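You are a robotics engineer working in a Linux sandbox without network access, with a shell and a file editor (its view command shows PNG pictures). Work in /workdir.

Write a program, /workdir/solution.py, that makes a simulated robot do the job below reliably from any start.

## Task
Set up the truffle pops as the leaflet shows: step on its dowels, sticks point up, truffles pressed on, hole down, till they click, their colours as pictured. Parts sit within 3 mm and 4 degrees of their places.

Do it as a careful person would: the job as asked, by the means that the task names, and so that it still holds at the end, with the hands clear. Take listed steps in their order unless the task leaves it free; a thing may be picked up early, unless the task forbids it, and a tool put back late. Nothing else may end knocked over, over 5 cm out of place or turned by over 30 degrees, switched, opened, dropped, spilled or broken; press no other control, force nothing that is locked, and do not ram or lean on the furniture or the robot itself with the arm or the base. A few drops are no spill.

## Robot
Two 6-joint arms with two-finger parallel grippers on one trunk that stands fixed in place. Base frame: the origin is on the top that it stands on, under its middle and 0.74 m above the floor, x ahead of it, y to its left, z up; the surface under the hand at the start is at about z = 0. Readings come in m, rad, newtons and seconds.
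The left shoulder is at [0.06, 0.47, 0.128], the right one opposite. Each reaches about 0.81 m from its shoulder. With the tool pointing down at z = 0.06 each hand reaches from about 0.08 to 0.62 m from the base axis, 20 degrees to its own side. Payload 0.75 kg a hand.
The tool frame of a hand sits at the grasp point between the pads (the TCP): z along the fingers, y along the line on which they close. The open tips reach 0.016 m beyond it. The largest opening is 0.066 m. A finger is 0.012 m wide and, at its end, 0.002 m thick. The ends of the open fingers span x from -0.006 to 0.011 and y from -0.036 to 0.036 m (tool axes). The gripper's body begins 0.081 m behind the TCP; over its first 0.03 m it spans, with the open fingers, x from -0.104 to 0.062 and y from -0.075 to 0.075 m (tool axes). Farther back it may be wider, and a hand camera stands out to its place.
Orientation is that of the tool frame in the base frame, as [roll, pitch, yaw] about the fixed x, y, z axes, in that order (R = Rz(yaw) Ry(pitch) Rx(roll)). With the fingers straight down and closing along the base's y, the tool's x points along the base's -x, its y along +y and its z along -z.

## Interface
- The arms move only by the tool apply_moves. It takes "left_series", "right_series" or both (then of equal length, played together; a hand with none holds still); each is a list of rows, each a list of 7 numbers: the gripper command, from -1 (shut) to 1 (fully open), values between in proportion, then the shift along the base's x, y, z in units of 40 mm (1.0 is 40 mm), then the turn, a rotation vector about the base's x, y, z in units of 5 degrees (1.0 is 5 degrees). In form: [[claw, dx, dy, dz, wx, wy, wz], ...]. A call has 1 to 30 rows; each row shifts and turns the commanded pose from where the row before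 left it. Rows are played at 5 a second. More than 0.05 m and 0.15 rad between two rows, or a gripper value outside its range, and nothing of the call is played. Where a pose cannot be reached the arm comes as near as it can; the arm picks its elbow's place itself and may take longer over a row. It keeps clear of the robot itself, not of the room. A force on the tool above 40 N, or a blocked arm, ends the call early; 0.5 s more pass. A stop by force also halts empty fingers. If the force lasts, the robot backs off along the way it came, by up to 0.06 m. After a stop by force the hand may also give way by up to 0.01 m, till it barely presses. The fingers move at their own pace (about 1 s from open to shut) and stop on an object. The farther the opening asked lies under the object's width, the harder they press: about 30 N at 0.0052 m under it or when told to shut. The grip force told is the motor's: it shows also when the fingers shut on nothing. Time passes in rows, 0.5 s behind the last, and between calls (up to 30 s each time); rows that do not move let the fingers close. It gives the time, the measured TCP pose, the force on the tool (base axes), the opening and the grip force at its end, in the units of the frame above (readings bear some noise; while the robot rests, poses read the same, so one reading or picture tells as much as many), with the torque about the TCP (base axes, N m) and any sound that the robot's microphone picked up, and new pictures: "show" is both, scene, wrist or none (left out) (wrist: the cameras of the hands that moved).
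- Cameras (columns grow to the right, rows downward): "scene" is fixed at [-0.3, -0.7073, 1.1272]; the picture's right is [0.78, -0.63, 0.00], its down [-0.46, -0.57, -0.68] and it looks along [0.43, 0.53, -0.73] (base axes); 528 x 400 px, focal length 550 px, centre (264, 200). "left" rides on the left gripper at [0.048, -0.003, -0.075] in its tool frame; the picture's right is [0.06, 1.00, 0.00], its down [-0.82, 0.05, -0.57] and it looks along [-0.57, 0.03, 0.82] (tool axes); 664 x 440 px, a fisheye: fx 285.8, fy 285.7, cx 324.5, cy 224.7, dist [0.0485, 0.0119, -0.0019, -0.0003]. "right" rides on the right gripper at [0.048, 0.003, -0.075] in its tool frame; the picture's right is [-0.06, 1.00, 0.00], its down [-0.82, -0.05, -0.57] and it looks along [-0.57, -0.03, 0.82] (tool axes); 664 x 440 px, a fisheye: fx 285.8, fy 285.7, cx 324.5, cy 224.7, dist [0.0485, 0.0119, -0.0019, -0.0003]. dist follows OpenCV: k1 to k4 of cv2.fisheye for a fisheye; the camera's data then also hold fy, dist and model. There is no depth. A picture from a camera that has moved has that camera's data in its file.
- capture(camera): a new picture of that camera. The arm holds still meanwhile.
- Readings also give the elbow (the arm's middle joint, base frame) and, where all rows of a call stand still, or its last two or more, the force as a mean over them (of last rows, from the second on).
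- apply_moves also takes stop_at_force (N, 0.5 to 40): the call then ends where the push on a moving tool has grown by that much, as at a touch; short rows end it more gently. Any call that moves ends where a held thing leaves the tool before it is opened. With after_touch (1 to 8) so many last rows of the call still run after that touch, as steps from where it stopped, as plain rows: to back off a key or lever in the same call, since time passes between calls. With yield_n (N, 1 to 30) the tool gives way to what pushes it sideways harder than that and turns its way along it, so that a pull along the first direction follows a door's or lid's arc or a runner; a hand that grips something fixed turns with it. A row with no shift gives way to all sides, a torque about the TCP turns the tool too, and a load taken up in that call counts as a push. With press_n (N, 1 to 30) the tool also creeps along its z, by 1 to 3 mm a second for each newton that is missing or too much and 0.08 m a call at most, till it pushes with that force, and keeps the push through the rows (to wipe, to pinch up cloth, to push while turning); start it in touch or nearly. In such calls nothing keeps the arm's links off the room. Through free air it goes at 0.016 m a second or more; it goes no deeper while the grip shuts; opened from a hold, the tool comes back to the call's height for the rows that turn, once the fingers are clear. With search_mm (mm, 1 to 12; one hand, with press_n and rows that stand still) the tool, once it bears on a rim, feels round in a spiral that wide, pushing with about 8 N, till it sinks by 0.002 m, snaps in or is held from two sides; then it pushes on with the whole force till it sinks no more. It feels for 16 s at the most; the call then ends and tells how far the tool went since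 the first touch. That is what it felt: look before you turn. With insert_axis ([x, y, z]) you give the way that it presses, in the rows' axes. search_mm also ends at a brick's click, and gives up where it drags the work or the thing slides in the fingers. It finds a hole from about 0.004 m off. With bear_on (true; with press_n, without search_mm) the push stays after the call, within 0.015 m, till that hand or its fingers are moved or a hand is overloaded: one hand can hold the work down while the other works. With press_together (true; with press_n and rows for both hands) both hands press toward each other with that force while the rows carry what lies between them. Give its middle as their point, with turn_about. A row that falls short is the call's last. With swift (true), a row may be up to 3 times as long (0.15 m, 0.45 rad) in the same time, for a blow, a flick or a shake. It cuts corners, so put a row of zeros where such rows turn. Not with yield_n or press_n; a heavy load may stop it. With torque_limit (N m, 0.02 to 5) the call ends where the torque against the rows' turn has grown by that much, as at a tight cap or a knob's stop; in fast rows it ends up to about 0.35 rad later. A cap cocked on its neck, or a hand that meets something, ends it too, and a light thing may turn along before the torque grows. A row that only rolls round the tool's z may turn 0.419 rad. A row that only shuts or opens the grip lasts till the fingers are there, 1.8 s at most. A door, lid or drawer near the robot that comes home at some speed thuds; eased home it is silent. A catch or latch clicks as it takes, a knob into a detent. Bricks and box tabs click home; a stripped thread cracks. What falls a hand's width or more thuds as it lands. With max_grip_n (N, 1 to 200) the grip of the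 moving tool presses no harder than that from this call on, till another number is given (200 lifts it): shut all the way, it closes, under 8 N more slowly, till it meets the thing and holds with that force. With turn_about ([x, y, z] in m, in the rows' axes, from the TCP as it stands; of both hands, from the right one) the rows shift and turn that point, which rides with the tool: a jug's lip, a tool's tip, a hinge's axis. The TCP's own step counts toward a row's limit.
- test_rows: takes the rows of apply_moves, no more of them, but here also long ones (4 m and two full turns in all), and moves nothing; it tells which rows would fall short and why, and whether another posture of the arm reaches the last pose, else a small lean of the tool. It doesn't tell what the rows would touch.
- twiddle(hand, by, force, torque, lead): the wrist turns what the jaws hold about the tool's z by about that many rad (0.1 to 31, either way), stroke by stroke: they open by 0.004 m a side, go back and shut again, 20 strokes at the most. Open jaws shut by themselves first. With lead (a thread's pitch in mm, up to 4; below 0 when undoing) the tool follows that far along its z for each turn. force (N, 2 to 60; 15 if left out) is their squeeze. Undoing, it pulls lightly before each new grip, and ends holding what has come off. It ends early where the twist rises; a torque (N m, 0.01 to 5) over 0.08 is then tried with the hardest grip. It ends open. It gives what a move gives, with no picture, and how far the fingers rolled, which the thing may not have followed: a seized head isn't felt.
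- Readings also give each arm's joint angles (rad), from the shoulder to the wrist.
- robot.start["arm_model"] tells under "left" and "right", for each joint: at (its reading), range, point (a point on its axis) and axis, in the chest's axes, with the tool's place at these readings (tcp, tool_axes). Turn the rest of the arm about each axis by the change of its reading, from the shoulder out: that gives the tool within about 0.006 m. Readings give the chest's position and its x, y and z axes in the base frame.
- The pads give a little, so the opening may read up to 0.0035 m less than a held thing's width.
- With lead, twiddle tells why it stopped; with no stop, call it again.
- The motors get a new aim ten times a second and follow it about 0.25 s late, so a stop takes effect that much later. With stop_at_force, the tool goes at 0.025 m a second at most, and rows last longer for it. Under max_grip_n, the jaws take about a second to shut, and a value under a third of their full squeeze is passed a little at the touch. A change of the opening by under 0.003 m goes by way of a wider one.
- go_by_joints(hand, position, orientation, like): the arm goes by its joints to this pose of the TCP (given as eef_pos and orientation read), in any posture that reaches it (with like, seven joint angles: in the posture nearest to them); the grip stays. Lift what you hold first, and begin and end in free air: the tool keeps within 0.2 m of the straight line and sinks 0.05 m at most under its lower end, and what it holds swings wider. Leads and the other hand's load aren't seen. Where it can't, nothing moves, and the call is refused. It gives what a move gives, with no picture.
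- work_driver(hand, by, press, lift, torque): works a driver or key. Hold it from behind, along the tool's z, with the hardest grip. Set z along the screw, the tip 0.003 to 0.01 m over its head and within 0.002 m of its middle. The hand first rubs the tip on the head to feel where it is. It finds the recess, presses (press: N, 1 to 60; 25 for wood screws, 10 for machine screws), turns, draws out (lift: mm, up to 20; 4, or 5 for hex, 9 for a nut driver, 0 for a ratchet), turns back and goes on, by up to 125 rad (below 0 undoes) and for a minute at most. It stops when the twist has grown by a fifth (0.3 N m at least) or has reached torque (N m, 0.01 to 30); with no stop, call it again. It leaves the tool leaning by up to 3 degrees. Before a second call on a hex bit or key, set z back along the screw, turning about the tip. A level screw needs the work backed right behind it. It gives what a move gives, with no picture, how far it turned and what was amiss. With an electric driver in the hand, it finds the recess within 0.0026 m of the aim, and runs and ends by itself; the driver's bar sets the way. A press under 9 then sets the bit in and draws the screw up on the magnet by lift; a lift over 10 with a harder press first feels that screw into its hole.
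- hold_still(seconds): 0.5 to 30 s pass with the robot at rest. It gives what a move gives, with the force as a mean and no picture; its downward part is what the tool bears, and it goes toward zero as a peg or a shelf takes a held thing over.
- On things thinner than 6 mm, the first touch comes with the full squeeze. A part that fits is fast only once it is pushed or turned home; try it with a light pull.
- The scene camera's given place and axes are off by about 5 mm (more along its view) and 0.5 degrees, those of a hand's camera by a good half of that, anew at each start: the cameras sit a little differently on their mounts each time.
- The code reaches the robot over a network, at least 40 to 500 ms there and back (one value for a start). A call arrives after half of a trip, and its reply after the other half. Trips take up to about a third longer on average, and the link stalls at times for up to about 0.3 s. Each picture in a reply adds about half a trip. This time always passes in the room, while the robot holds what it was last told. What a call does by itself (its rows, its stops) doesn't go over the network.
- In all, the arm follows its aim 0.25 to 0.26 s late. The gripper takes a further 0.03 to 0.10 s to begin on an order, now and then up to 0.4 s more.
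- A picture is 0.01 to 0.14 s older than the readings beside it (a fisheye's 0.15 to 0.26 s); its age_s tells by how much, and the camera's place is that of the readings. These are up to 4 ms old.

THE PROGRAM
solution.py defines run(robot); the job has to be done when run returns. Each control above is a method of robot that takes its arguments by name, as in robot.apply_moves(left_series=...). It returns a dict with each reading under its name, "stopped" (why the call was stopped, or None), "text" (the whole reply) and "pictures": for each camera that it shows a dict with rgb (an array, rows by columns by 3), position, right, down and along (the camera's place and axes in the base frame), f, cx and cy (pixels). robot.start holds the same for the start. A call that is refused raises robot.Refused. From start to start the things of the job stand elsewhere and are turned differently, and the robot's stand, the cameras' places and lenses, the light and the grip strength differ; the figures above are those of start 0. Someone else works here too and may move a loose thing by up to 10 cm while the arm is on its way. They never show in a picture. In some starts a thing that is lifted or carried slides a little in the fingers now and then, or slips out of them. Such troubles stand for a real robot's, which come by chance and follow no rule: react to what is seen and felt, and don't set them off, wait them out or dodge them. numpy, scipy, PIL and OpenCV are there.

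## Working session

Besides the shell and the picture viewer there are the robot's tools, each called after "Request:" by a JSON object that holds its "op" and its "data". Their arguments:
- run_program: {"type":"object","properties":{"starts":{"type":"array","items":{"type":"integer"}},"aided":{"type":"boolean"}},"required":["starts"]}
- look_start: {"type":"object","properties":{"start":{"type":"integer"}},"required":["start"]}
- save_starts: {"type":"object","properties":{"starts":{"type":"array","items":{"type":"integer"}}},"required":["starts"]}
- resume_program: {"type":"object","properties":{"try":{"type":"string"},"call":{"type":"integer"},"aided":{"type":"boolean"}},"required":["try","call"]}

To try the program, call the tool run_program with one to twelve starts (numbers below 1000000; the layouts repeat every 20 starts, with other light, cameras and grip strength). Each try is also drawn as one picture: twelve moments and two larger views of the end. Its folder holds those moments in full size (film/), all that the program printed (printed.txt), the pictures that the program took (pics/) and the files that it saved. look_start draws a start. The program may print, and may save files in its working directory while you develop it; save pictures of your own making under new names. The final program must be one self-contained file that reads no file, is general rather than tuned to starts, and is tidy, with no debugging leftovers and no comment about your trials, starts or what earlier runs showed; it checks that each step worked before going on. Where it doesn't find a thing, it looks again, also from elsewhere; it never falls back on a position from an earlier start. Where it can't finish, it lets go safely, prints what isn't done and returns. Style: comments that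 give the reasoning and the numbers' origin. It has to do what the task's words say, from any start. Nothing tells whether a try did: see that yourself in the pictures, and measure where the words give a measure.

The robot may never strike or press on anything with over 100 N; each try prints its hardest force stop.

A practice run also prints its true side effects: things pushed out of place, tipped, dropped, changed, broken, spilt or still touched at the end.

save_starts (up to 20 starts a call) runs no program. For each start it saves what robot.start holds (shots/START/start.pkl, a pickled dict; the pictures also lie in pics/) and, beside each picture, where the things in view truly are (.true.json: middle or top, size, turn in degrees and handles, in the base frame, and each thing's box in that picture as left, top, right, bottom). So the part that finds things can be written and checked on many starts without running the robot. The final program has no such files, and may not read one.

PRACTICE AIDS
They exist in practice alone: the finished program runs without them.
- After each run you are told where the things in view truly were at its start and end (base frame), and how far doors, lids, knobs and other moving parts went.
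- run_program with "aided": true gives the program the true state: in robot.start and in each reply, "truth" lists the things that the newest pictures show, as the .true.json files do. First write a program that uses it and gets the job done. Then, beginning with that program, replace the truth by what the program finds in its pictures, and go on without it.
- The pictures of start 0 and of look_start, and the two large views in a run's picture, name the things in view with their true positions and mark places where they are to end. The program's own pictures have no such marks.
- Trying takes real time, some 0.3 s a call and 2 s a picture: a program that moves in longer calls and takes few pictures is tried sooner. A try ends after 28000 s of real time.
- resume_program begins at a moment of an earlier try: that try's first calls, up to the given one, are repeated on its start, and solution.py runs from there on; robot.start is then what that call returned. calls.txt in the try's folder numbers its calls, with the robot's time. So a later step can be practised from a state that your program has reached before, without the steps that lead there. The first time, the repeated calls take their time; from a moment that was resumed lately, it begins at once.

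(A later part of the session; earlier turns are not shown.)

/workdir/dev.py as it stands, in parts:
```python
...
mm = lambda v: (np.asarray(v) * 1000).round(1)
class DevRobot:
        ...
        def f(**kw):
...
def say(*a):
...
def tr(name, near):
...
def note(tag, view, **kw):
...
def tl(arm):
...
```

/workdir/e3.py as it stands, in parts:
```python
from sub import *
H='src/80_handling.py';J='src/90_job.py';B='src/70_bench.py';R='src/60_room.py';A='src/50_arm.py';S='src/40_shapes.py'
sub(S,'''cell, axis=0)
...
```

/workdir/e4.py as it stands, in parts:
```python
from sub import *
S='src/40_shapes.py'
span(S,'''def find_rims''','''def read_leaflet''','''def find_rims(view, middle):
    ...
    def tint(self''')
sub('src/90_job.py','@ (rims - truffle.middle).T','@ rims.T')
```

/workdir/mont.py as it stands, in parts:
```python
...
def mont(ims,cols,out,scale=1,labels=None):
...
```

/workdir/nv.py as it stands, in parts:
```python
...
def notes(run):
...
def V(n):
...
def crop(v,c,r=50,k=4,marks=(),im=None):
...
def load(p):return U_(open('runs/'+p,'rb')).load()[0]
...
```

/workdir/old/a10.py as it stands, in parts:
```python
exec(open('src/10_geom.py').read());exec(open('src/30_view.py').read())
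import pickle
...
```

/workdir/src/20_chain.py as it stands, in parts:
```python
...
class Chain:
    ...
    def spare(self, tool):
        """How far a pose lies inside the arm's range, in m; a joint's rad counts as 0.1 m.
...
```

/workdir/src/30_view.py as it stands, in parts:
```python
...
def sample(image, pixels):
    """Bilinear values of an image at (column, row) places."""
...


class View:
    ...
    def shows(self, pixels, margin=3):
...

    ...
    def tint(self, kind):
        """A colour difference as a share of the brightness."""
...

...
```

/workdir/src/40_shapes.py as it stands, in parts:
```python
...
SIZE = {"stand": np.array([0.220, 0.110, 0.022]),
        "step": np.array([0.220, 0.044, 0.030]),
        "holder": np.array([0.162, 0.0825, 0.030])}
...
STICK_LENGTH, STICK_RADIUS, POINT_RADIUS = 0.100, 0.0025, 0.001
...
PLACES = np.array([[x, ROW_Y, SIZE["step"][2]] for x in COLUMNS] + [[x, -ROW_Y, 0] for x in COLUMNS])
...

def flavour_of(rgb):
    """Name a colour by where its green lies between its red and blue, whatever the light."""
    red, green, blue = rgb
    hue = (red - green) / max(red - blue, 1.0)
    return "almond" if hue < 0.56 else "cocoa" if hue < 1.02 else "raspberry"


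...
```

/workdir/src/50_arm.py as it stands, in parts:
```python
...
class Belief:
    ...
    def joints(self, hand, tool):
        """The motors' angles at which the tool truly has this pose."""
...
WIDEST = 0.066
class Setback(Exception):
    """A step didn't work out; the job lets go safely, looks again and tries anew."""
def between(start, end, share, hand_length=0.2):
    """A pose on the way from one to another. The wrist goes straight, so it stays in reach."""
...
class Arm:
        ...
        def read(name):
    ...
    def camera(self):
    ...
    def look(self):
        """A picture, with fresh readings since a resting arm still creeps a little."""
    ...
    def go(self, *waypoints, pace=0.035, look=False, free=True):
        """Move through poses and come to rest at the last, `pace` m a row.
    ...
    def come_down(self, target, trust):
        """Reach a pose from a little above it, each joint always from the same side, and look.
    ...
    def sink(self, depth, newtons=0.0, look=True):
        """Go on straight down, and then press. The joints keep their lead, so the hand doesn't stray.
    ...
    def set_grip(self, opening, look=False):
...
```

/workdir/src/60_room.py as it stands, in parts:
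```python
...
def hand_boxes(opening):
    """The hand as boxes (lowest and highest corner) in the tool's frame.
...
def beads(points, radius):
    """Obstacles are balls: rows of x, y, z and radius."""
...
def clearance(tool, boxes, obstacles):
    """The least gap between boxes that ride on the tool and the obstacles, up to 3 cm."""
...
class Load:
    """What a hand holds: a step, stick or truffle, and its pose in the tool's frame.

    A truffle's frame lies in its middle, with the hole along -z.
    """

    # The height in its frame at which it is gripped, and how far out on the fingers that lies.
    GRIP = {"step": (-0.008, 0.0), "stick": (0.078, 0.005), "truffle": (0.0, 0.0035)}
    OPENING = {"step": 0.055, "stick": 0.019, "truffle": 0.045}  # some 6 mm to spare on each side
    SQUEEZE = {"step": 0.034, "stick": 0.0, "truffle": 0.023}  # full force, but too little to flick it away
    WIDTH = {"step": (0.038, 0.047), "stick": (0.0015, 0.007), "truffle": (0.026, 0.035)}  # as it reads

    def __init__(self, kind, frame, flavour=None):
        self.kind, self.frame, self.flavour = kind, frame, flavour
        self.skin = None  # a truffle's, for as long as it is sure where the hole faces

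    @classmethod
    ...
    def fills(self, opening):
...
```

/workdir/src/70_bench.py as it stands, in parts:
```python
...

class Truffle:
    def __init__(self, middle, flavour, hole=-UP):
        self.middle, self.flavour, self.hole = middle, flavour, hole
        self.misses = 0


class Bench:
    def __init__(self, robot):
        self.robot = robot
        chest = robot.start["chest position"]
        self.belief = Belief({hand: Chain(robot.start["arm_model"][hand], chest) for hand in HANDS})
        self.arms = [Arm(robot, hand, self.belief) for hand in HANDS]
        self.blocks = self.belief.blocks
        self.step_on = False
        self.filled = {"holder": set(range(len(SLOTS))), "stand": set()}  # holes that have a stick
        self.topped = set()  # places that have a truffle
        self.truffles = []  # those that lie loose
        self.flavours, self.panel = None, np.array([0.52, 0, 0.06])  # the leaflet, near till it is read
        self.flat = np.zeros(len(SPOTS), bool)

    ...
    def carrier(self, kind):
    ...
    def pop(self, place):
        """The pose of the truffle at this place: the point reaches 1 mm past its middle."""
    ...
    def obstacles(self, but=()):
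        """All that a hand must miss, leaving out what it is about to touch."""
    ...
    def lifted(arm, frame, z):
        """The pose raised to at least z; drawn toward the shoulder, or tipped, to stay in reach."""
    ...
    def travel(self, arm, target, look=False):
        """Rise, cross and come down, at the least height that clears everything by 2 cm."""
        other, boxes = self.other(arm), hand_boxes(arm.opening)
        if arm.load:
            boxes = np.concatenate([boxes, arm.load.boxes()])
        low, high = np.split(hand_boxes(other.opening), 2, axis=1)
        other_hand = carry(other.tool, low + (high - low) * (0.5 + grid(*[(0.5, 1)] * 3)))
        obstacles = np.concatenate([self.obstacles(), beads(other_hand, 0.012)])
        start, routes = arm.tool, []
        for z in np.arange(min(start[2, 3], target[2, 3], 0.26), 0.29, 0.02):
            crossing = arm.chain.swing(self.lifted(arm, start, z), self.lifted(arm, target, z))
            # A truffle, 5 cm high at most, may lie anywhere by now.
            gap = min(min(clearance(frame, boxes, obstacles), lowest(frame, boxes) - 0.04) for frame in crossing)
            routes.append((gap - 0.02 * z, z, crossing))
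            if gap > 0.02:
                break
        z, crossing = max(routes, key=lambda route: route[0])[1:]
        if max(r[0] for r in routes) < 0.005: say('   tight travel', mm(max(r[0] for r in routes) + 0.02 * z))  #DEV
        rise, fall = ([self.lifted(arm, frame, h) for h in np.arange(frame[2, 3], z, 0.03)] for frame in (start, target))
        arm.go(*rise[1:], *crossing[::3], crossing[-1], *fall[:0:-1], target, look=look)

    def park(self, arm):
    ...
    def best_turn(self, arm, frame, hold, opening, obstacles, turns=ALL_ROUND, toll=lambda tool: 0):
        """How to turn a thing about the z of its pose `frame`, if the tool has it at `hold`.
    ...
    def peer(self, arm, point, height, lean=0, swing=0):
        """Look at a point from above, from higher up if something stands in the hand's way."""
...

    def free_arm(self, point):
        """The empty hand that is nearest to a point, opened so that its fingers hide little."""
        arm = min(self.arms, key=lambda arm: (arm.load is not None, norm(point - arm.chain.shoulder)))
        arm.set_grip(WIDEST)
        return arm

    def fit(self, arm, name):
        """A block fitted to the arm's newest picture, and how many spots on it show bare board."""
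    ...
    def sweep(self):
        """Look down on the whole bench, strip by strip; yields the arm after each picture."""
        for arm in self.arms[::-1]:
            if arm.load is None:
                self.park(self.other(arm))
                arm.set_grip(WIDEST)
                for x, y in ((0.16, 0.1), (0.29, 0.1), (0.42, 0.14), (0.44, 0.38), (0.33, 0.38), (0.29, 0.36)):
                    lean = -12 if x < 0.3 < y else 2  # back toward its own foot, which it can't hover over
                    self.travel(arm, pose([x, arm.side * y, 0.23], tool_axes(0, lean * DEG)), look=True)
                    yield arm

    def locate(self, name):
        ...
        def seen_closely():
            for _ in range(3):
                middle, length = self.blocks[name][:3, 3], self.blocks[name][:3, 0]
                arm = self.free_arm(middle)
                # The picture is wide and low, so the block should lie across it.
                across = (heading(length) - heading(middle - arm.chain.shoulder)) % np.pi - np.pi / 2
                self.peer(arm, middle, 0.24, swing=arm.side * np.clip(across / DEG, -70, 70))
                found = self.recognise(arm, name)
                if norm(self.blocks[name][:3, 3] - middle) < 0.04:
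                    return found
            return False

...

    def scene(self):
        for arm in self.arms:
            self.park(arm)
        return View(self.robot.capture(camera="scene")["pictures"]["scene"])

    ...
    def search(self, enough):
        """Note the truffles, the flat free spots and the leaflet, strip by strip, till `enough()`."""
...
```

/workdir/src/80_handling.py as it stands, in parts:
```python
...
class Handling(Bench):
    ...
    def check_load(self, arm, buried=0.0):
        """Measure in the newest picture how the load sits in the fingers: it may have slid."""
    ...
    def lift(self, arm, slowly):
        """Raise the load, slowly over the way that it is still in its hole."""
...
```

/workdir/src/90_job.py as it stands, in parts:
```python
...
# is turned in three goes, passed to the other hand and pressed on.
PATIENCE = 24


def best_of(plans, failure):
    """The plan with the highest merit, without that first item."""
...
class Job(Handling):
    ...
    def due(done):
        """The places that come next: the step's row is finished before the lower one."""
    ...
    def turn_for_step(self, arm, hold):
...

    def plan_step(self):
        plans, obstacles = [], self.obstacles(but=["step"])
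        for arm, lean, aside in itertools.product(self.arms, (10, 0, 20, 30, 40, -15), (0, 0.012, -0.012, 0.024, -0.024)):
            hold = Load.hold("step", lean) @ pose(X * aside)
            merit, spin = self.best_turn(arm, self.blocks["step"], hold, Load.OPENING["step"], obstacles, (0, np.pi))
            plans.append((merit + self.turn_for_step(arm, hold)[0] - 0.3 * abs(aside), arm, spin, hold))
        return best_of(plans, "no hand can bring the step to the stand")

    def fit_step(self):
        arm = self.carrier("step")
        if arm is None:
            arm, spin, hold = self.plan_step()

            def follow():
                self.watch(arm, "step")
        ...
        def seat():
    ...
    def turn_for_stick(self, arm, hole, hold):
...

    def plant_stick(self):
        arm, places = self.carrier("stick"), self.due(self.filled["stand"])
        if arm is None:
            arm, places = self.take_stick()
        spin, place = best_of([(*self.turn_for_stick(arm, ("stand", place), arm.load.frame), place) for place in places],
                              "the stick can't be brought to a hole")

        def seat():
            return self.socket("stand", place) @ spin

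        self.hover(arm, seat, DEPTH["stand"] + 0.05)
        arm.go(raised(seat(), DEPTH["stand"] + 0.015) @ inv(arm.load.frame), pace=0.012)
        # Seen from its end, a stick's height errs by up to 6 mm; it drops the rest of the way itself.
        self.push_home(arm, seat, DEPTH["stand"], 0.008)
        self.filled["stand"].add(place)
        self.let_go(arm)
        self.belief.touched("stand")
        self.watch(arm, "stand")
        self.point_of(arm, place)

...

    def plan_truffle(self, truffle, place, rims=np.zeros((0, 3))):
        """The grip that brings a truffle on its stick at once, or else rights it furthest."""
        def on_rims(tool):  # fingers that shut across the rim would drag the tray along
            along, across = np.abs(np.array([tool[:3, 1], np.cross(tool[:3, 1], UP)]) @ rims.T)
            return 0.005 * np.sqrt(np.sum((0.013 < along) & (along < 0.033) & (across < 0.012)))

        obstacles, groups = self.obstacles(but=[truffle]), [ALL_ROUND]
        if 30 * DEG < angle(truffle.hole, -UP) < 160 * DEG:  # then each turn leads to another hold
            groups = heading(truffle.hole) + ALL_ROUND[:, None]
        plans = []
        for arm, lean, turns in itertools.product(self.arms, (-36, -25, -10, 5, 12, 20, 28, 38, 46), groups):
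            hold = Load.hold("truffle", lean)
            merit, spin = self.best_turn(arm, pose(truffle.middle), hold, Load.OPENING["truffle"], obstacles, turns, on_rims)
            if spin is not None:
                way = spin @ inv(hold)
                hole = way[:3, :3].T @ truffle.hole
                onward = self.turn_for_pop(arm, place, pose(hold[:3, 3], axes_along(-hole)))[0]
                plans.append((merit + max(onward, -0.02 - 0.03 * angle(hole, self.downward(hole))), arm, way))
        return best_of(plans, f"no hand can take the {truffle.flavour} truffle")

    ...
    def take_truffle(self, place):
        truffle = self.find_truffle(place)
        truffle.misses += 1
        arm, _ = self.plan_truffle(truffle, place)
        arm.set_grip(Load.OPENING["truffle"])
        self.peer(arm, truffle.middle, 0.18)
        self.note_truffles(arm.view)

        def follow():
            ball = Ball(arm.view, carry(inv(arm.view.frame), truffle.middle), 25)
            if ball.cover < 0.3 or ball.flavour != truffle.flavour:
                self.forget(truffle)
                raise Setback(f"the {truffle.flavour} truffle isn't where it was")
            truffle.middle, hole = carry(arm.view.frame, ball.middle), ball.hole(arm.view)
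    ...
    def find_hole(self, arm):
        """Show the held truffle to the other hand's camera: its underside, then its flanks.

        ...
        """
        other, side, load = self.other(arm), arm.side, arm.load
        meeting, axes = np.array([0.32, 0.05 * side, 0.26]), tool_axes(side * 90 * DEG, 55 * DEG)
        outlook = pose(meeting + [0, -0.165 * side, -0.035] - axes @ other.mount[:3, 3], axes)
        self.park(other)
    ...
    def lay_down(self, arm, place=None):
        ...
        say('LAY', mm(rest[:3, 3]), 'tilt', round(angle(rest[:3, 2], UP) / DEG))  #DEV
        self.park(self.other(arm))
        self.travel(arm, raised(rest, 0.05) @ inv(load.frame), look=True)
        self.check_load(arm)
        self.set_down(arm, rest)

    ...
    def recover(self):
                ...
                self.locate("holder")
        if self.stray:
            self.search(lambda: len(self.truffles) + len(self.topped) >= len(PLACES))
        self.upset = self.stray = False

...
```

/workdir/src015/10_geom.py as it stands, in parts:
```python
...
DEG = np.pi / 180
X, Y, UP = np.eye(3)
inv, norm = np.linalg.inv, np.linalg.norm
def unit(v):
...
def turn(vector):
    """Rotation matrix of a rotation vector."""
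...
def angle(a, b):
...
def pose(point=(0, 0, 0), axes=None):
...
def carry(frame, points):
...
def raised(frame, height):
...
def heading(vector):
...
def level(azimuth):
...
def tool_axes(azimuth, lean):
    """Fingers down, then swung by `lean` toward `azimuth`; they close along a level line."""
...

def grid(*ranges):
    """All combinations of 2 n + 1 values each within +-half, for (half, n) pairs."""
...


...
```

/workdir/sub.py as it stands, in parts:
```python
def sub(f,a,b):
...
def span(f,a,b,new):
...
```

View /workdir/v/m.png

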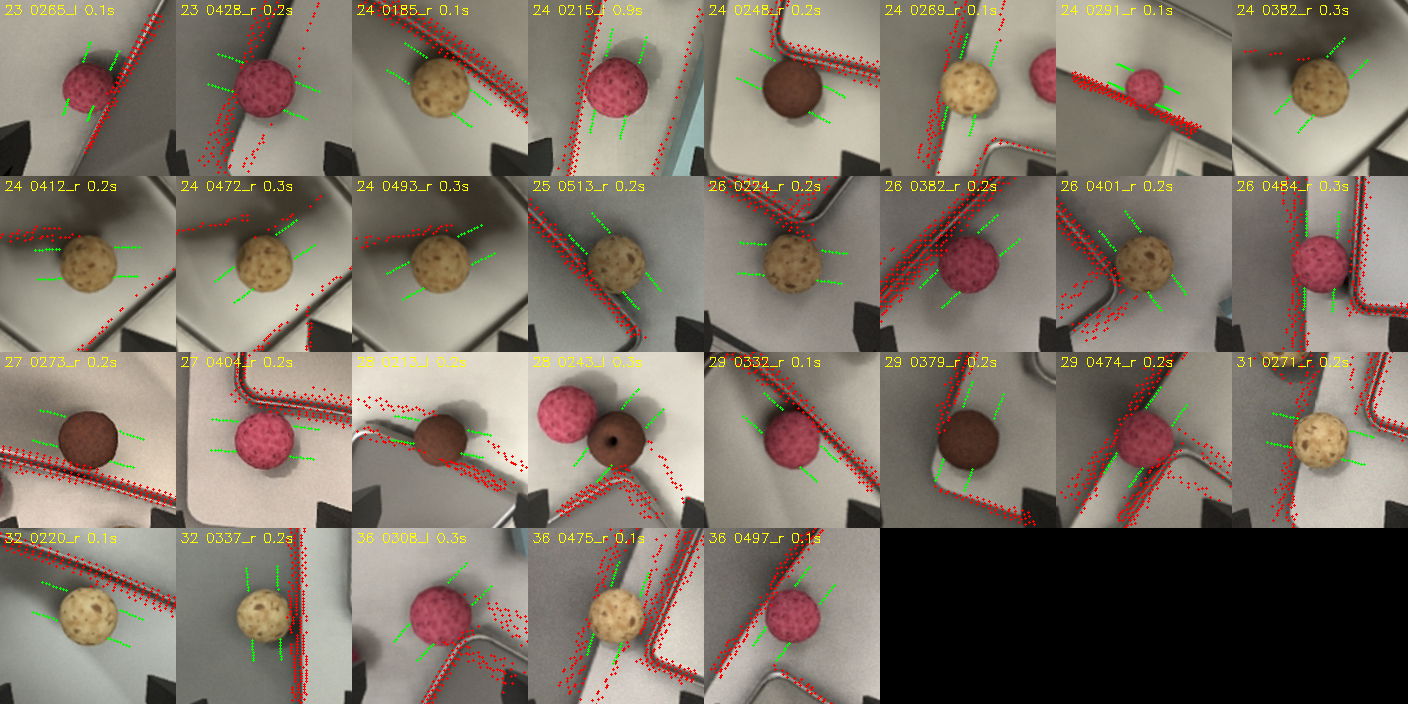

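```bash
cd /workdir && cat > e5.py <<'E'
from sub import *
J='src/90_job.py'
sub(J,'''        arm, _ = self.plan_truffle(truffle, place)
        arm.set_grip(Load.OPENING["truffle"])
''','''        arm = self.free_arm(truffle.middle)
''')
sub(J,'rims=np.zeros((0, 3))):','rims):')
span(J,'''        for arm, lean, aside in itertools''','''        return best_of(plans, "no hand can bring''','''        for arm, lean, aside, higher in itertools.product(self.arms, (10, 0, 20, 30, 40, -15),
                                                          np.linspace(-0.036, 0.036, 7), (0, 0.006, 0.013)):
            hold = Load.hold("step", lean) @ pose([aside, 0, -higher])
            merit, spin = self.best_turn(arm, self.blocks["step"], hold, Load.OPENING["step"], obstacles, (0, np.pi))
            if spin is not None:
                merit += self.turn_for_step(arm, hold)[0] - 0.3 * abs(aside) - 0.8 * higher
                plans.append((merit, arm, spin, hold))
''')
sub('src/60_room.py','{"step": 0.055, "stick": 0.019, "truffle": 0.045}  # some 6 mm','{"step": 0.053, "stick": 0.019, "truffle": 0.045}  # 4 to 7 mm')
E
python3 e5.py; cat > mc.py <<'E'
from nv import *
import time,copy
G['say']=lambda *a:M.append(a[1]) if a[0]=='   merit' else None
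rng=np.random.default_rng(0);what=sys.argv[1];tot=[0,0]
for run in sorted(glob.glob('runs/015_*'))+sorted(glob.glob('runs/013_*')):
    ck=sorted(int(f.split('/')[-1][:-4]) for f in glob.glob(run+'/ck/*'))
    for c in ck:
        j=load(f'{run[5:]}/ck/{c}.pkl')
        if j.flavours and 'step' in j.blocks:break
    T=j.blocks[what].copy();k=0;o=[];M=[]
    for _ in range(200):
        d=level(rng.uniform(0,7))*rng.uniform(.04,.1);j.blocks[what]=pose(d)@T
        ob=j.obstacles(but=[what]+[(what,i) for i in range(8)]);ob=ob[ob[:,2]<.07];L=np.abs(carry(inv(j.blocks[what]),ob[:,:3]))[:,:2]-SIZE[what][:2]/2
        gap=(norm(np.maximum(L,0),axis=1)-ob[:,3]).min()
        if gap<.004:continue
        k+=1;tot[0]+=1
        try:j.plan_step()
        except Setback:tot[1]+=1;o.append(f'{mm(j.blocks[what][:2,3]).round()}g{gap*1e3:.0f}')
        if k==8:break
    print(run[-7:],mm(T[:2,3]).round(),k,*o,flush=True)
print(tot)
E
time python3 mc.py step & python3 mc.py stand > /tmp/o2; wait; cat /tmp/o2
```

```text
start23 [413. 199.] 8
start24 [430.  38.] 8
start25 [426.   3.] 8
start26 [380. -32.] 8 [476. -11.]g8
start27 [385. -40.] 8
start28 [386.  11.] 8 [471.  20.]g14
start29 [389. 107.] 8
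start31 [436.  68.] 8 [389.  18.]g13 [387. 102.]g11
start32 [372.  -8.] 8
start33 [457.  49.] 8
start34 [426. -28.] 8 [370. -34.]g6 [374. -60.]g10
start36 [424.  93.] 8 [522.  93.]g15
_start0 [451. 285.] 8
_start1 [432.  66.] 8
start10 [437.  18.] 8 [379. -18.]g13
start14 [427. -28.] 8 [379.  -3.]g13 [372. -97.]g4 [379. -46.]g12 [374. -82.]g6
_start2 [384.  54.] 8
_start3 [414. 198.] 8
_start7 [385. -41.] 8
_start9 [396. 108.] 8
[160, 12]
start23 [175. 108.] 8
start24 [235.   4.] 8
start25 [229. -12.] 8
start26 [180. -21.] 8
start27 [ 185. -163.] 8
start28 [178. 134.] 8
start29 [242.  61.] 8
start31 [298.  70.] 8 [347.  87.]g11 [351.  20.]g6
start32 [214.  -4.] 8
start33 [204.  41.] 8
start34 [285. -31.] 8
start36 [272. 116.] 8
_start0 [196.  96.] 8
_start1 [199.  -2.] 8
start10 [232. -43.] 8
start14 [288. -32.] 8 [343. -46.]g7
_start2 [166.  85.] 8
_start3 [174. 106.] 8
_start7 [ 185. -164.] 8
_start9 [248.  58.] 8
[160, 3]
real	1m57.742s
user	1m56.996s
sys	0m0.052s
```

```bash
cd /workdir && cat > e6.py <<'E'
from sub import *
J='src/90_job.py'
span(J,'''    def plan_step(self):''','''        return best_of(plans, "no hand can bring''','''    def plan_step(self):
        """A grip near the middle, and deep if there is room beside the step.

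        At the least depth a fingertip is thin enough for any gap between step and stand.
        """
        plans = []
        for higher, ignored in ((0, []), (0.007, []), (0.015, ["stand"])):
            obstacles = self.obstacles(but=["step", *ignored])
            for arm, lean, aside in itertools.product(self.arms, (10, 0, 20, 30, 40, -15), np.linspace(-0.036, 0.036, 7)):
                hold = Load.hold("step", lean) @ pose([aside, 0, -higher])
                merit, spin = self.best_turn(arm, self.blocks["step"], hold, Load.OPENING["step"], obstacles, (0, np.pi))
                merit += self.turn_for_step(arm, hold)[0] - 0.3 * abs(aside) - 120 * higher ** 2
                plans.append((merit, arm, spin, hold))
''')
B='src/70_bench.py'
span(B,'''                for x, y in ((0.16, 0.1)''','''                    self.travel(arm, pose([x, arm''','''                for x, y, lean in STRIPS:
''')
sub(B,'''

class Truffle:''','''
# Places and leans from which a hand sees its half of the bench; it can't hover over its own foot.
STRIPS = ((0.16, 0.1, 2), (0.29, 0.1, 2), (0.42, 0.14, 2), (0.44, 0.38, 2), (0.33, 0.38, 2), (0.29, 0.36, -12),
          (0.13, 0.18, -22))


class Truffle:''')
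E
python3 e6.py; python3 - <<'E'
from nv import *
ims=[];L=[]
for run,c in (('015_start33',177),('015_start23',45),('015_start24',44),('015_start27',44),('015_start28',44),('015_start36',41)):
    s=int(run[-2:]);n=notes(run);n=[x for x in n if 'left' in x['id']][0]
    log=open(f'runs/{run}/log.txt').read();import re
    if c!=177:c=int(re.search(r'\[(\d+) \d+\] +socket',log)[1])
    n['id']=f'{c:04d}_left';v=V(n);r,g,b=np.moveaxis(v.soft,2,0)
    hue=(r-g)/np.maximum(r-b,1);o=cv2.applyColorMap(np.uint8(np.clip((hue-.25)/.4,0,1)*255),cv2.COLORMAP_JET);o[v.tint('wood')<.25]=0
    o2=cv2.applyColorMap(np.uint8(np.clip((r-g)/(r+g)/.25,0,1)*255),cv2.COLORMAP_JET)
    ims+=[np.vstack([x[:180,190:520] for x in (v.raw[...,::-1],o,o2)])];L.append(run)
mont(ims,6,'v/m.png',.75,L)
E
```

```text
(no output)
```

View /workdir/v/m.png

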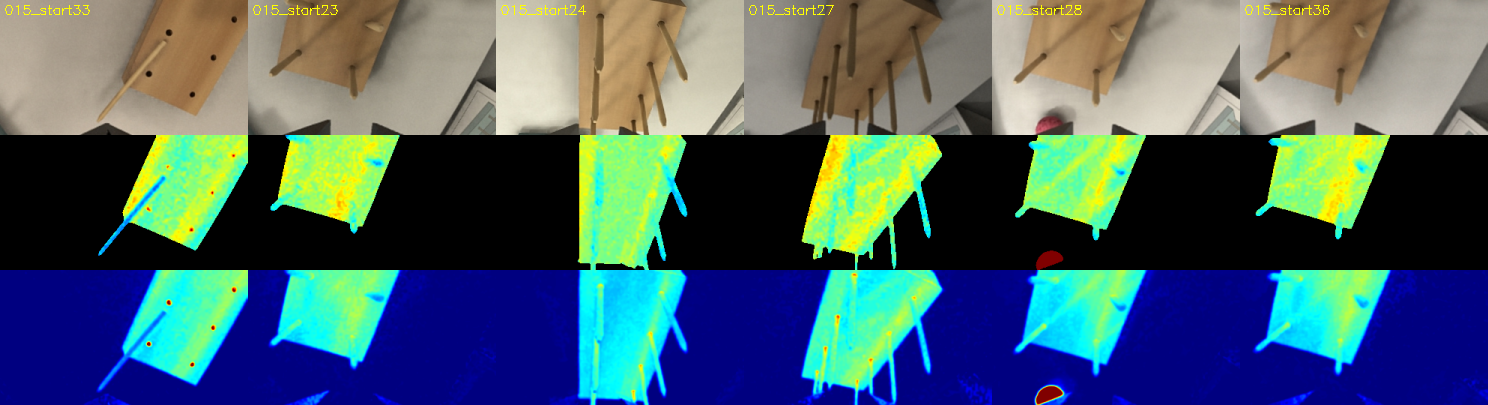

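```bash
cd /workdir && cat > e7.py <<'E'
from sub import *
H='src/80_handling.py';J='src/90_job.py';B='src/70_bench.py';R='src/60_room.py';A='src/50_arm.py';S='src/40_shapes.py'
sub(S,'''def flavour_of(rgb):''','''def find_stick(view, known):
    """A fallen stick in a picture, apart from the `known` beads: (rays to its ends, taper) or None.

    It is a thin line of wood, either on another colour or paler than the holder. The taper is
    above 0 where the second end is the narrower.
    """
    cell, eye = 0.001, view.frame[:3, 3]
    corner = np.r_[eye[:2] - 0.3, 0.03]
    pixels = view.pixels(corner + cell * np.dstack([*np.meshgrid(range(600), range(600)), np.zeros((600, 600))]))
    wood, pale = (cv2.morphologyEx(sample(image, pixels), cv2.MORPH_TOPHAT, cv2.getStructuringElement(cv2.MORPH_ELLIPSE, (13, 13)))
                  for image in (view.tint("wood"), np.log(view.light + 10)))
    ridge = np.maximum(wood / 0.5, pale / 0.3) * (sample(view.tint("tan"), pixels) > 0.15) * view.shows(pixels)
    ridge *= sample(view.light, pixels) > 0.2 * view.white
    others, widths = unit(known[:, :3] - eye), (known[:, 3] + 0.006) / norm(known[:, :3] - eye, axis=1)
    band = grid((130, 130), (5, 10)).reshape(261, 21, 2)
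    best, found = 25, None
    lines = cv2.HoughLinesP(np.uint8(ridge > 0.5), 1, DEG, 35, minLineLength=50, maxLineGap=12)
    for ends in np.reshape([] if lines is None else lines, (-1, 2, 2)).astype(float):
        for _ in range(3):  # onto its middle line, and out to its ends
            way = unit(ends[1] - ends[0])
            cells = ends.mean(axis=0) + band @ [way, [-way[1], way[0]]]
            strip = sample(ridge, cells)
            total = np.cumsum(np.minimum(strip[:, 8:13].max(axis=1), 0.7) - 0.42)
            last = np.argmax(total - np.minimum.accumulate(total))
            first = np.argmin(total[:last + 1])
            weight = np.minimum(strip[first:last + 2], 1) ** 2 + 1e-9
            aside = np.polyfit(range(len(weight)), weight @ band[0, :, 1] / weight.sum(axis=1), 1, w=weight.sum(axis=1))
            ends = cells[[first, last], 10] + np.outer(np.polyval(aside, [0, last - first]), [-way[1], way[0]])
        rays = unit(corner + cell * np.c_[np.linspace(*ends, 20), np.zeros(20)] - eye)
        unexplained = np.mean(np.all(angle(rays[:, None], others) > widths, axis=1))
        if 55 < last - first < 160 and (total[last] - total[first]) / 0.28 * unexplained > best:
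            width = np.sum(strip[first + 1:last + 1], axis=1)
            best = (total[last] - total[first]) / 0.28 * unexplained
            found = rays[[0, -1]], np.log(width[:5].sum() / width[9:18].sum() * width[-18:-9].sum() / width[-5:].sum())
    view.ridge, view.best = ridge, best  #DEV
    return found


def flavour_of(rgb):''')
sub('src/10_geom.py','''def grid(*ranges):''','''def crossing(points, ways):
    """The point that is nearest to all of some lines."""
    squares = np.eye(3) - np.einsum("ni,nj->nij", ways, ways)
    return np.linalg.lstsq(squares.sum(axis=0), np.einsum("nij,nj->i", squares, points), rcond=None)[0]


def grid(*ranges):''')
s=open(B).read().replace('crossing = arm.chain','route = arm.chain').replace('for frame in crossing)','for frame in route)').replace('z, crossing))','z, route))').replace('z, crossing = max(routes, key=lambda route: route[0])','z, route = max(routes, key=lambda tried: tried[0])').replace('*crossing[::3], crossing[-1]','*route[::3], route[-1]');assert 'crossing' not in s;open(B,'w').write(s)
sub(B,'''                # The picture is wide and low, so the block should lie across it.
                across = (heading(length) - heading(middle - arm.chain.shoulder)) % np.pi - np.pi / 2
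                self.peer(arm, middle, 0.24, swing=arm.side * np.clip(across / DEG, -70, 70))
''','''                self.peer_across(arm, middle, length, 0.24)
''')
sub(B,'''    def free_arm(self''','''    def peer_across(self, arm, middle, length, height, lean=0):
        """The picture is wide and low, so something long should lie across it."""
        across = (heading(length) - heading(middle - arm.chain.shoulder)) % np.pi - np.pi / 2
        self.peer(arm, middle, height, lean, arm.side * np.clip(across / DEG, -70, 70))

    def free_arm(self''')
sub(B,'''    def scene(self):''','''    def measure_stick(self, view):
        """The pose of a fallen stick that this picture may show, from two closer ones; or None."""
        found = find_stick(view, self.obstacles(but=list(SIZE)))
        say('   stick?', found is not None, round(view.best)); note('lying', view, known=self.obstacles(but=list(SIZE)))  #DEV
        if found is None:
            return None
        ends = view.frame[:3, 3] + found[0] * (0.03 - view.frame[2, 3]) / found[0][:, 2:]
        arm, seen = self.free_arm(ends.mean(axis=0)), []
        for lean in (20, -12, 4, 36):
            self.peer_across(arm, ends.mean(axis=0), ends[1] - ends[0], 0.14, lean)
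            found = find_stick(arm.view, self.obstacles(but=list(SIZE)))
            say('   close', found and round(found[1], 2), round(arm.view.best), mm(arm.camera[:3, 3])); note('lying', arm.view, known=self.obstacles(but=list(SIZE)))  #DEV
            if found is None:
                continue
            order = 1 if (found[0][1] - found[0][0]) @ (ends[1] - ends[0]) > 0 else -1
            seen.append((arm.camera[:3, 3], found[0][::order], found[1] * order))
            for earlier in seen[:-1]:
                eyes, rays, tapers = (np.array(both) for both in zip(earlier, seen[-1]))
                foot, point = (crossing(eyes, rays[:, end]) for end in ((0, 1) if tapers.sum() > 0 else (1, 0)))
                say('   pair', mm(foot), mm(point), mm(norm(point - foot)), tapers, tr('stick', (foot + point) / 2))  #DEV
                if angle(*rays).min() > 12 * DEG and abs(norm(point - foot) - STICK_LENGTH) < 0.008 and tapers.prod() > 0:
                    along, side = unit(point - foot), unit(np.cross(UP, point - foot))
                    return pose(foot, np.c_[np.cross(side, along), side, along])
        return None

    def locate_stick(self):
        """Look for a fallen stick along the way that sticks are carried, then everywhere."""
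        def looks():
            for share, swing in ((0, 0), (0.5, 0), (1, 0), (0, 60), (1, 60)):
                point = between(self.blocks["holder"], self.blocks["stand"], share, 0)[:3, 3]
                arm = self.free_arm(point)
                self.peer(arm, point, 0.26, swing=swing)
                yield arm
            yield from self.sweep()

        found = (self.measure_stick(arm.view) for arm in looks())
        self.fallen = next((frame for frame in found if frame is not None), None)

    def scene(self):''')
sub(B,'''                self.park(self.other(arm))
                arm.set_grip(WIDEST)
                for x, y, lean in STRIPS:
''','''                arm.set_grip(WIDEST)
                for x, y, lean in STRIPS:
                    self.park(self.other(arm))
''')
sub(B,'''        self.truffles = []  # those that lie loose
''','''        self.truffles = []  # those that lie loose
        self.fallen = None  # the pose of a stick that lies loose
''')
sub(J,'''    def plant_stick(self):
        arm, places = self.carrier("stick"), self.due(self.filled["stand"])
        if arm is None:
''','''    def take_fallen(self):
        """Pinch a fallen stick crosswise with the very fingertips, and swing it into line."""
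        def rolled(tool):  # one fingertip would stay too high
            return np.inf if abs(tool[2, 1]) > 0.45 else 0.08 * tool[2, 1] ** 2

        frame, self.fallen, plans = self.fallen, None, []
        for arm in self.arms:
            planting, goal = max((self.turn_for_stick(arm, ("stand", place), Load.hold("stick", lean))[0], lean)
                                 for place in self.due(self.filled["stand"]) for lean in (15, 25, 35))
            for lean, height in itertools.product((90, 79, 101, -90, -79, -101), (0.075, 0.06)):
                hold = pose(PINCH) @ inv(pose(UP * height, tool_axes(0, lean * DEG)))
                merit, spin = self.best_turn(arm, frame, hold, Load.OPENING["stick"], self.obstacles(),
                                             np.arange(0, 360, 12) * DEG, rolled)
                plans.append((merit + planting + 0.1 * height + 0.002 * np.sign(lean), arm, spin, hold, goal))
        arm, spin, hold, goal = best_of(plans, "no hand can take the fallen stick")
        tool = frame @ spin @ inv(hold)
        say('FALLEN', arm.hand, mm(tool[:3, 3]), tool[2, :3], hold[:3, 2], goal)  #DEV
        self.park(self.other(arm))
        arm.set_grip(Load.OPENING["stick"])
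        self.travel(arm, raised(tool, 0.04))
        for trust in (0.85, 0.5):
            arm.come_down(raised(tool, 0.008), trust)
        arm.sink(0.012)  # its height is known to 3 mm, so the tips go on till they rest beside it
        say('   down', mm(arm.tool[:3, 3] - tool[:3, 3]), arm.force)  #DEV
        arm.set_grip(Load.SQUEEZE["stick"], look=True)
        say('   pinched', arm.opening, arm.force)  #DEV
        if not Load("stick", hold).fills(arm.opening):
            raise Setback(f"the {arm.hand} hand missed the fallen stick")
        arm.load = Load("stick", hold)
        self.lift(arm, 0.02)
        self.swing_stick(arm, goal * DEG)

    def swing_stick(self, arm, goal):
        """The other hand's shut fingers push the foot round till the stick leans by `goal`."""
        other, side, load = self.other(arm), arm.side, arm.load
        lean = np.arctan2(-load.frame[0, 2], -load.frame[2, 2])
        self.park(other)
        other.set_grip(0.002)
        self.travel(arm, pose(MEETING * [1, side, 1], turn(-X * side * 45 * DEG) @ tool_axes(0, 0)), look=True)
        say('   shown', tl(arm))  #DEV
        # They bear on it 46 mm from the pinch, and are some 10 mm thick there.
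        axes, bearing = tool_axes(side * 90 * DEG, 55 * DEG), np.array([np.sign(lean) * 0.012, 0, 0.046])
        arc = [pose(carry(arm.tool, PINCH + turn(Y * by) @ bearing), axes)
               for by in np.linspace(lean + np.sign(lean) * 12 * DEG, goal, 12)]
        back = pose(-UP * 0.06)
        self.travel(other, arc[0] @ back @ back, look=True)
        other.go(arc[0] @ back, arc[0], pace=0.012, look=True)
        for a in arc[1:-1:3]: other.go(a, pace=0.004, look=True); say('   arc', arm.opening, tl(arm))  #DEV
        other.go(arc[-1], pace=0.004, look=True)
        other.go(arc[-3], arc[-3] @ back @ back, pace=0.012, look=True)
        load.frame = pose(PINCH, turn(Y * (goal - lean))) @ pose(-PINCH) @ load.frame
        arm.look()
        say('   swung', tl(arm))  #DEV
        self.check_load(arm)
        say('   swung', tl(arm))  #DEV

    def plant_stick(self):
        if self.fallen is not None:
            self.take_fallen()
        arm, places = self.carrier("stick"), self.due(self.filled["stand"])
        if arm is None:
''')
sub(J,'''PATIENCE = 24
''','''PATIENCE = 24
MEETING = np.array([0.32, 0.05, 0.26])  # where the left hand shows things to the right: above the pops
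PINCH = UP * 0.0135  # where a lying stick crosses the fingers, whose tips rest beside it
''')
sub(J,'np.array([0.32, 0.05 * side, 0.26])','MEETING * [1, side, 1]')
sub(J,'''        if self.stray:
            self.search''','''        if sum(map(len, self.filled.values())) < len(PLACES) and not self.carrier("stick"):
            self.locate_stick()
        if self.stray:
            self.search''')
open('dev.py','a').write('''DROP = []
_hv = Handling.hover
def _h(s, arm, seat, height):
    if DROP and arm.load.kind == DROP[0][0] and len(s.filled['stand']) + len(s.topped) >= DROP[0][1]:
        DROP.pop(0); rng = np.random.default_rng(int(abs(arm.joints[0]) * 1e6))
        goal = raised(seat(), height) @ inv(arm.load.frame); share = rng.uniform(0, .8)
        mid = between(arm.tool, goal, share); s.park(s.other(arm)); s.travel(arm, s.lifted(arm, mid, .21))
        keep = arm.asked; arm.set_grip(arm.opening + .006); arm.set_grip(keep); say('DROPPED', share, mm(arm.tool[:3, 3]))
        raise Setback('dropped')
    return _hv(s, arm, seat, height)
Handling.hover = _h
''')
E
python3 e7.py; python3 - <<'E'
from nv import *
import time
run='015_start33';j=load(run+'/ck/177.pkl');a=j.arms[0]
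n=[x for x in notes(run) if 'left' in x['id']][0];n['id']='0177_left';n['frame']=a.camera;v=V(n)
t=time.time();f=find_stick(v,j.obstacles(but=list(SIZE)));print(f,v.best,time.time()-t)
o=crop(v,(330,220),220,1.2,[(v.pixels(v.frame[:3,3]+f[0][0]),(0,0,255)),(v.pixels(v.frame[:3,3]+f[0][1]),(0,255,0))])
mont([o,cv2.cvtColor(np.uint8(np.clip(v.ridge,0,1)*255),8)],2,'v/m.png')
for s in(1,-1):
  a=j.arms[s<0];o=j.other(a);T=pose(MEETING*[1,s,1],turn(-X*s*45*DEG)@tool_axes(0,0));print(a.chain.spare(T),a.chain.joints(T),[a.chain.spare(pose([x,s*y,.23],tool_axes(0,l*DEG))).round(3) for x,y,l in STRIPS])
  for lean in(101,-101):
    ax=tool_axes(s*90*DEG,55*DEG);arc=[pose(carry(T,PINCH+turn(Y*by*DEG)@[np.sign(lean)*.012,0,.046]),ax) for by in np.linspace(lean+np.sign(lean)*12,15,6)]
    arc+=[arc[0]@pose(-UP*.12),arc[-1]@pose(-UP*.12)]
    lo,hi=np.split(hand_boxes(.002),2,axis=1);P=lo+(hi-lo)*(.5+grid(*[(.5,3)]*3))
    print([(round(o.chain.spare(x),3),round(clearance(T,hand_boxes(.004),beads(carry(x,P),0)),3)) for x in arc])
E
```

```text
(array([[-0.36, -0.77, -0.52],
       [-0.28, -0.64, -0.72]]), np.float32(0.6366286)) 132.41636657714844 0.17284584045410156
0.06680109271395455 [-0.82 -1.3   1.37 -0.63  0.97 -0.6 ] [np.float64(0.052), np.float64(0.046), np.float64(0.024), np.float64(0.054), np.float64(0.028), np.float64(0.032), np.float64(0.042)]
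[(np.float64(0.044), np.float64(-0.003)), (np.float64(0.04), np.float64(0.001)), (np.float64(0.037), np.float64(0.01)), (np.float64(0.035), np.float64(0.017)), (np.float64(0.035), np.float64(0.017)), (np.float64(0.037), np.float64(0.024)), (np.float64(0.065), np.float64(0.03)), (np.float64(0.051), np.float64(0.03))]
[(np.float64(0.056), np.float64(-0.003)), (np.float64(0.058), np.float64(0.006)), (np.float64(0.054), np.float64(0.014)), (np.float64(0.05), np.float64(0.017)), (np.float64(0.045), np.float64(0.025)), (np.float64(0.041), np.float64(0.03)), (np.float64(0.077), np.float64(0.03)), (np.float64(0.06), np.float64(0.03))]
0.06681942143708615 [ 0.82 -1.3   1.37  0.63  0.97  0.6 ] [np.float64(0.052), np.float64(0.046), np.float64(0.024), np.float64(0.054), np.float64(0.028), np.float64(0.032), np.float64(0.042)]
[(np.float64(0.044), np.float64(-0.003)), (np.float64(0.04), np.float64(0.001)), (np.float64(0.037), np.float64(0.01)), (np.float64(0.035), np.float64(0.017)), (np.float64(0.035), np.float64(0.017)), (np.float64(0.037), np.float64(0.024)), (np.float64(0.065), np.float64(0.03)), (np.float64(0.051), np.float64(0.03))]
[(np.float64(0.056), np.float64(-0.003)), (np.float64(0.058), np.float64(0.006)), (np.float64(0.054), np.float64(0.014)), (np.float64(0.05), np.float64(0.017)), (np.float64(0.045), np.float64(0.025)), (np.float64(0.041), np.float64(0.03)), (np.float64(0.077), np.float64(0.03)), (np.float64(0.06), np.float64(0.03))]
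```

View /workdir/v/m.png

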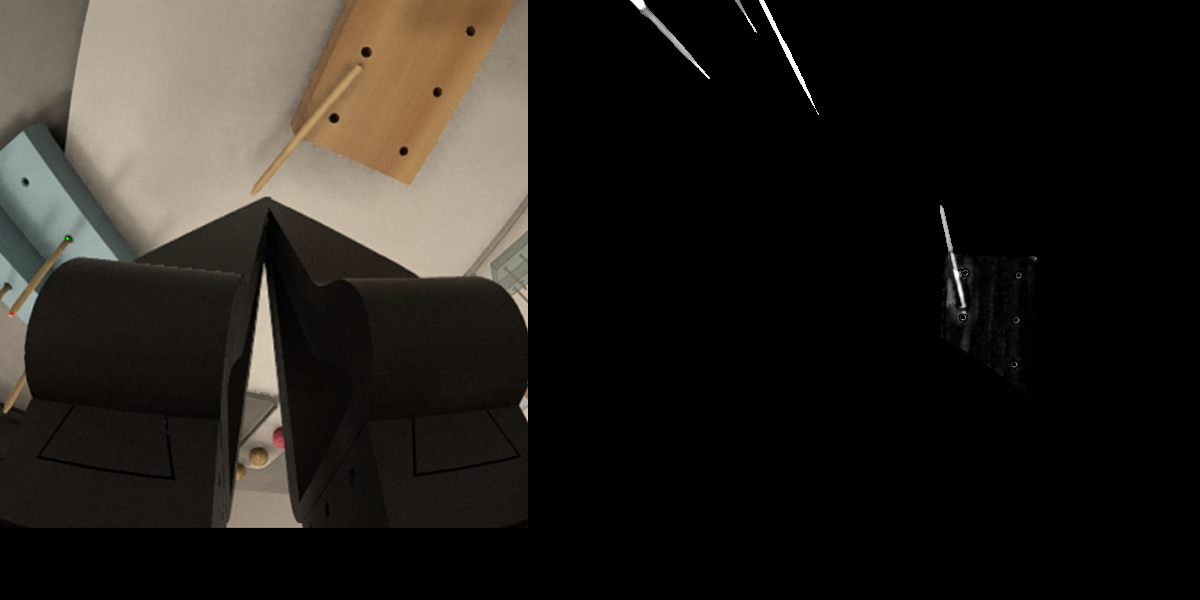

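```bash
cd /workdir && cat > e8.py <<'E'
from sub import *
J='src/90_job.py';S='src/40_shapes.py'
sub(S,'(known[:, 3] + 0.006) / norm(known[:, :3] - eye, axis=1)','(known[:, 3] + 0.005) / norm(known[:, :3] - eye, axis=1) + DEG')
sub(J,'(0.075, 0.06))','(0.078, 0.07))')
span(J,'''        # They bear on it 46''','''               for by in np.linspace(lean +''','''        # They bear on it 58 mm from the pinch, 10 mm from their tips, where they are 14 mm thick.
        axes, bearing = tool_axes(side * 90 * DEG, 55 * DEG), np.array([np.sign(lean) * 0.0095, 0, 0.058])
        arc = [pose(carry(arm.tool, PINCH + turn(Y * by) @ bearing), axes) @ pose(-UP * 0.006)
''')
E
python3 e8.py; python3 build.py "DROP=[('stick',0),('stick',2)]" "STOP=lambda job: len(job.filled['stand'])>=3 and not DROP or DR.n>230"
```

```text
(no output)
```

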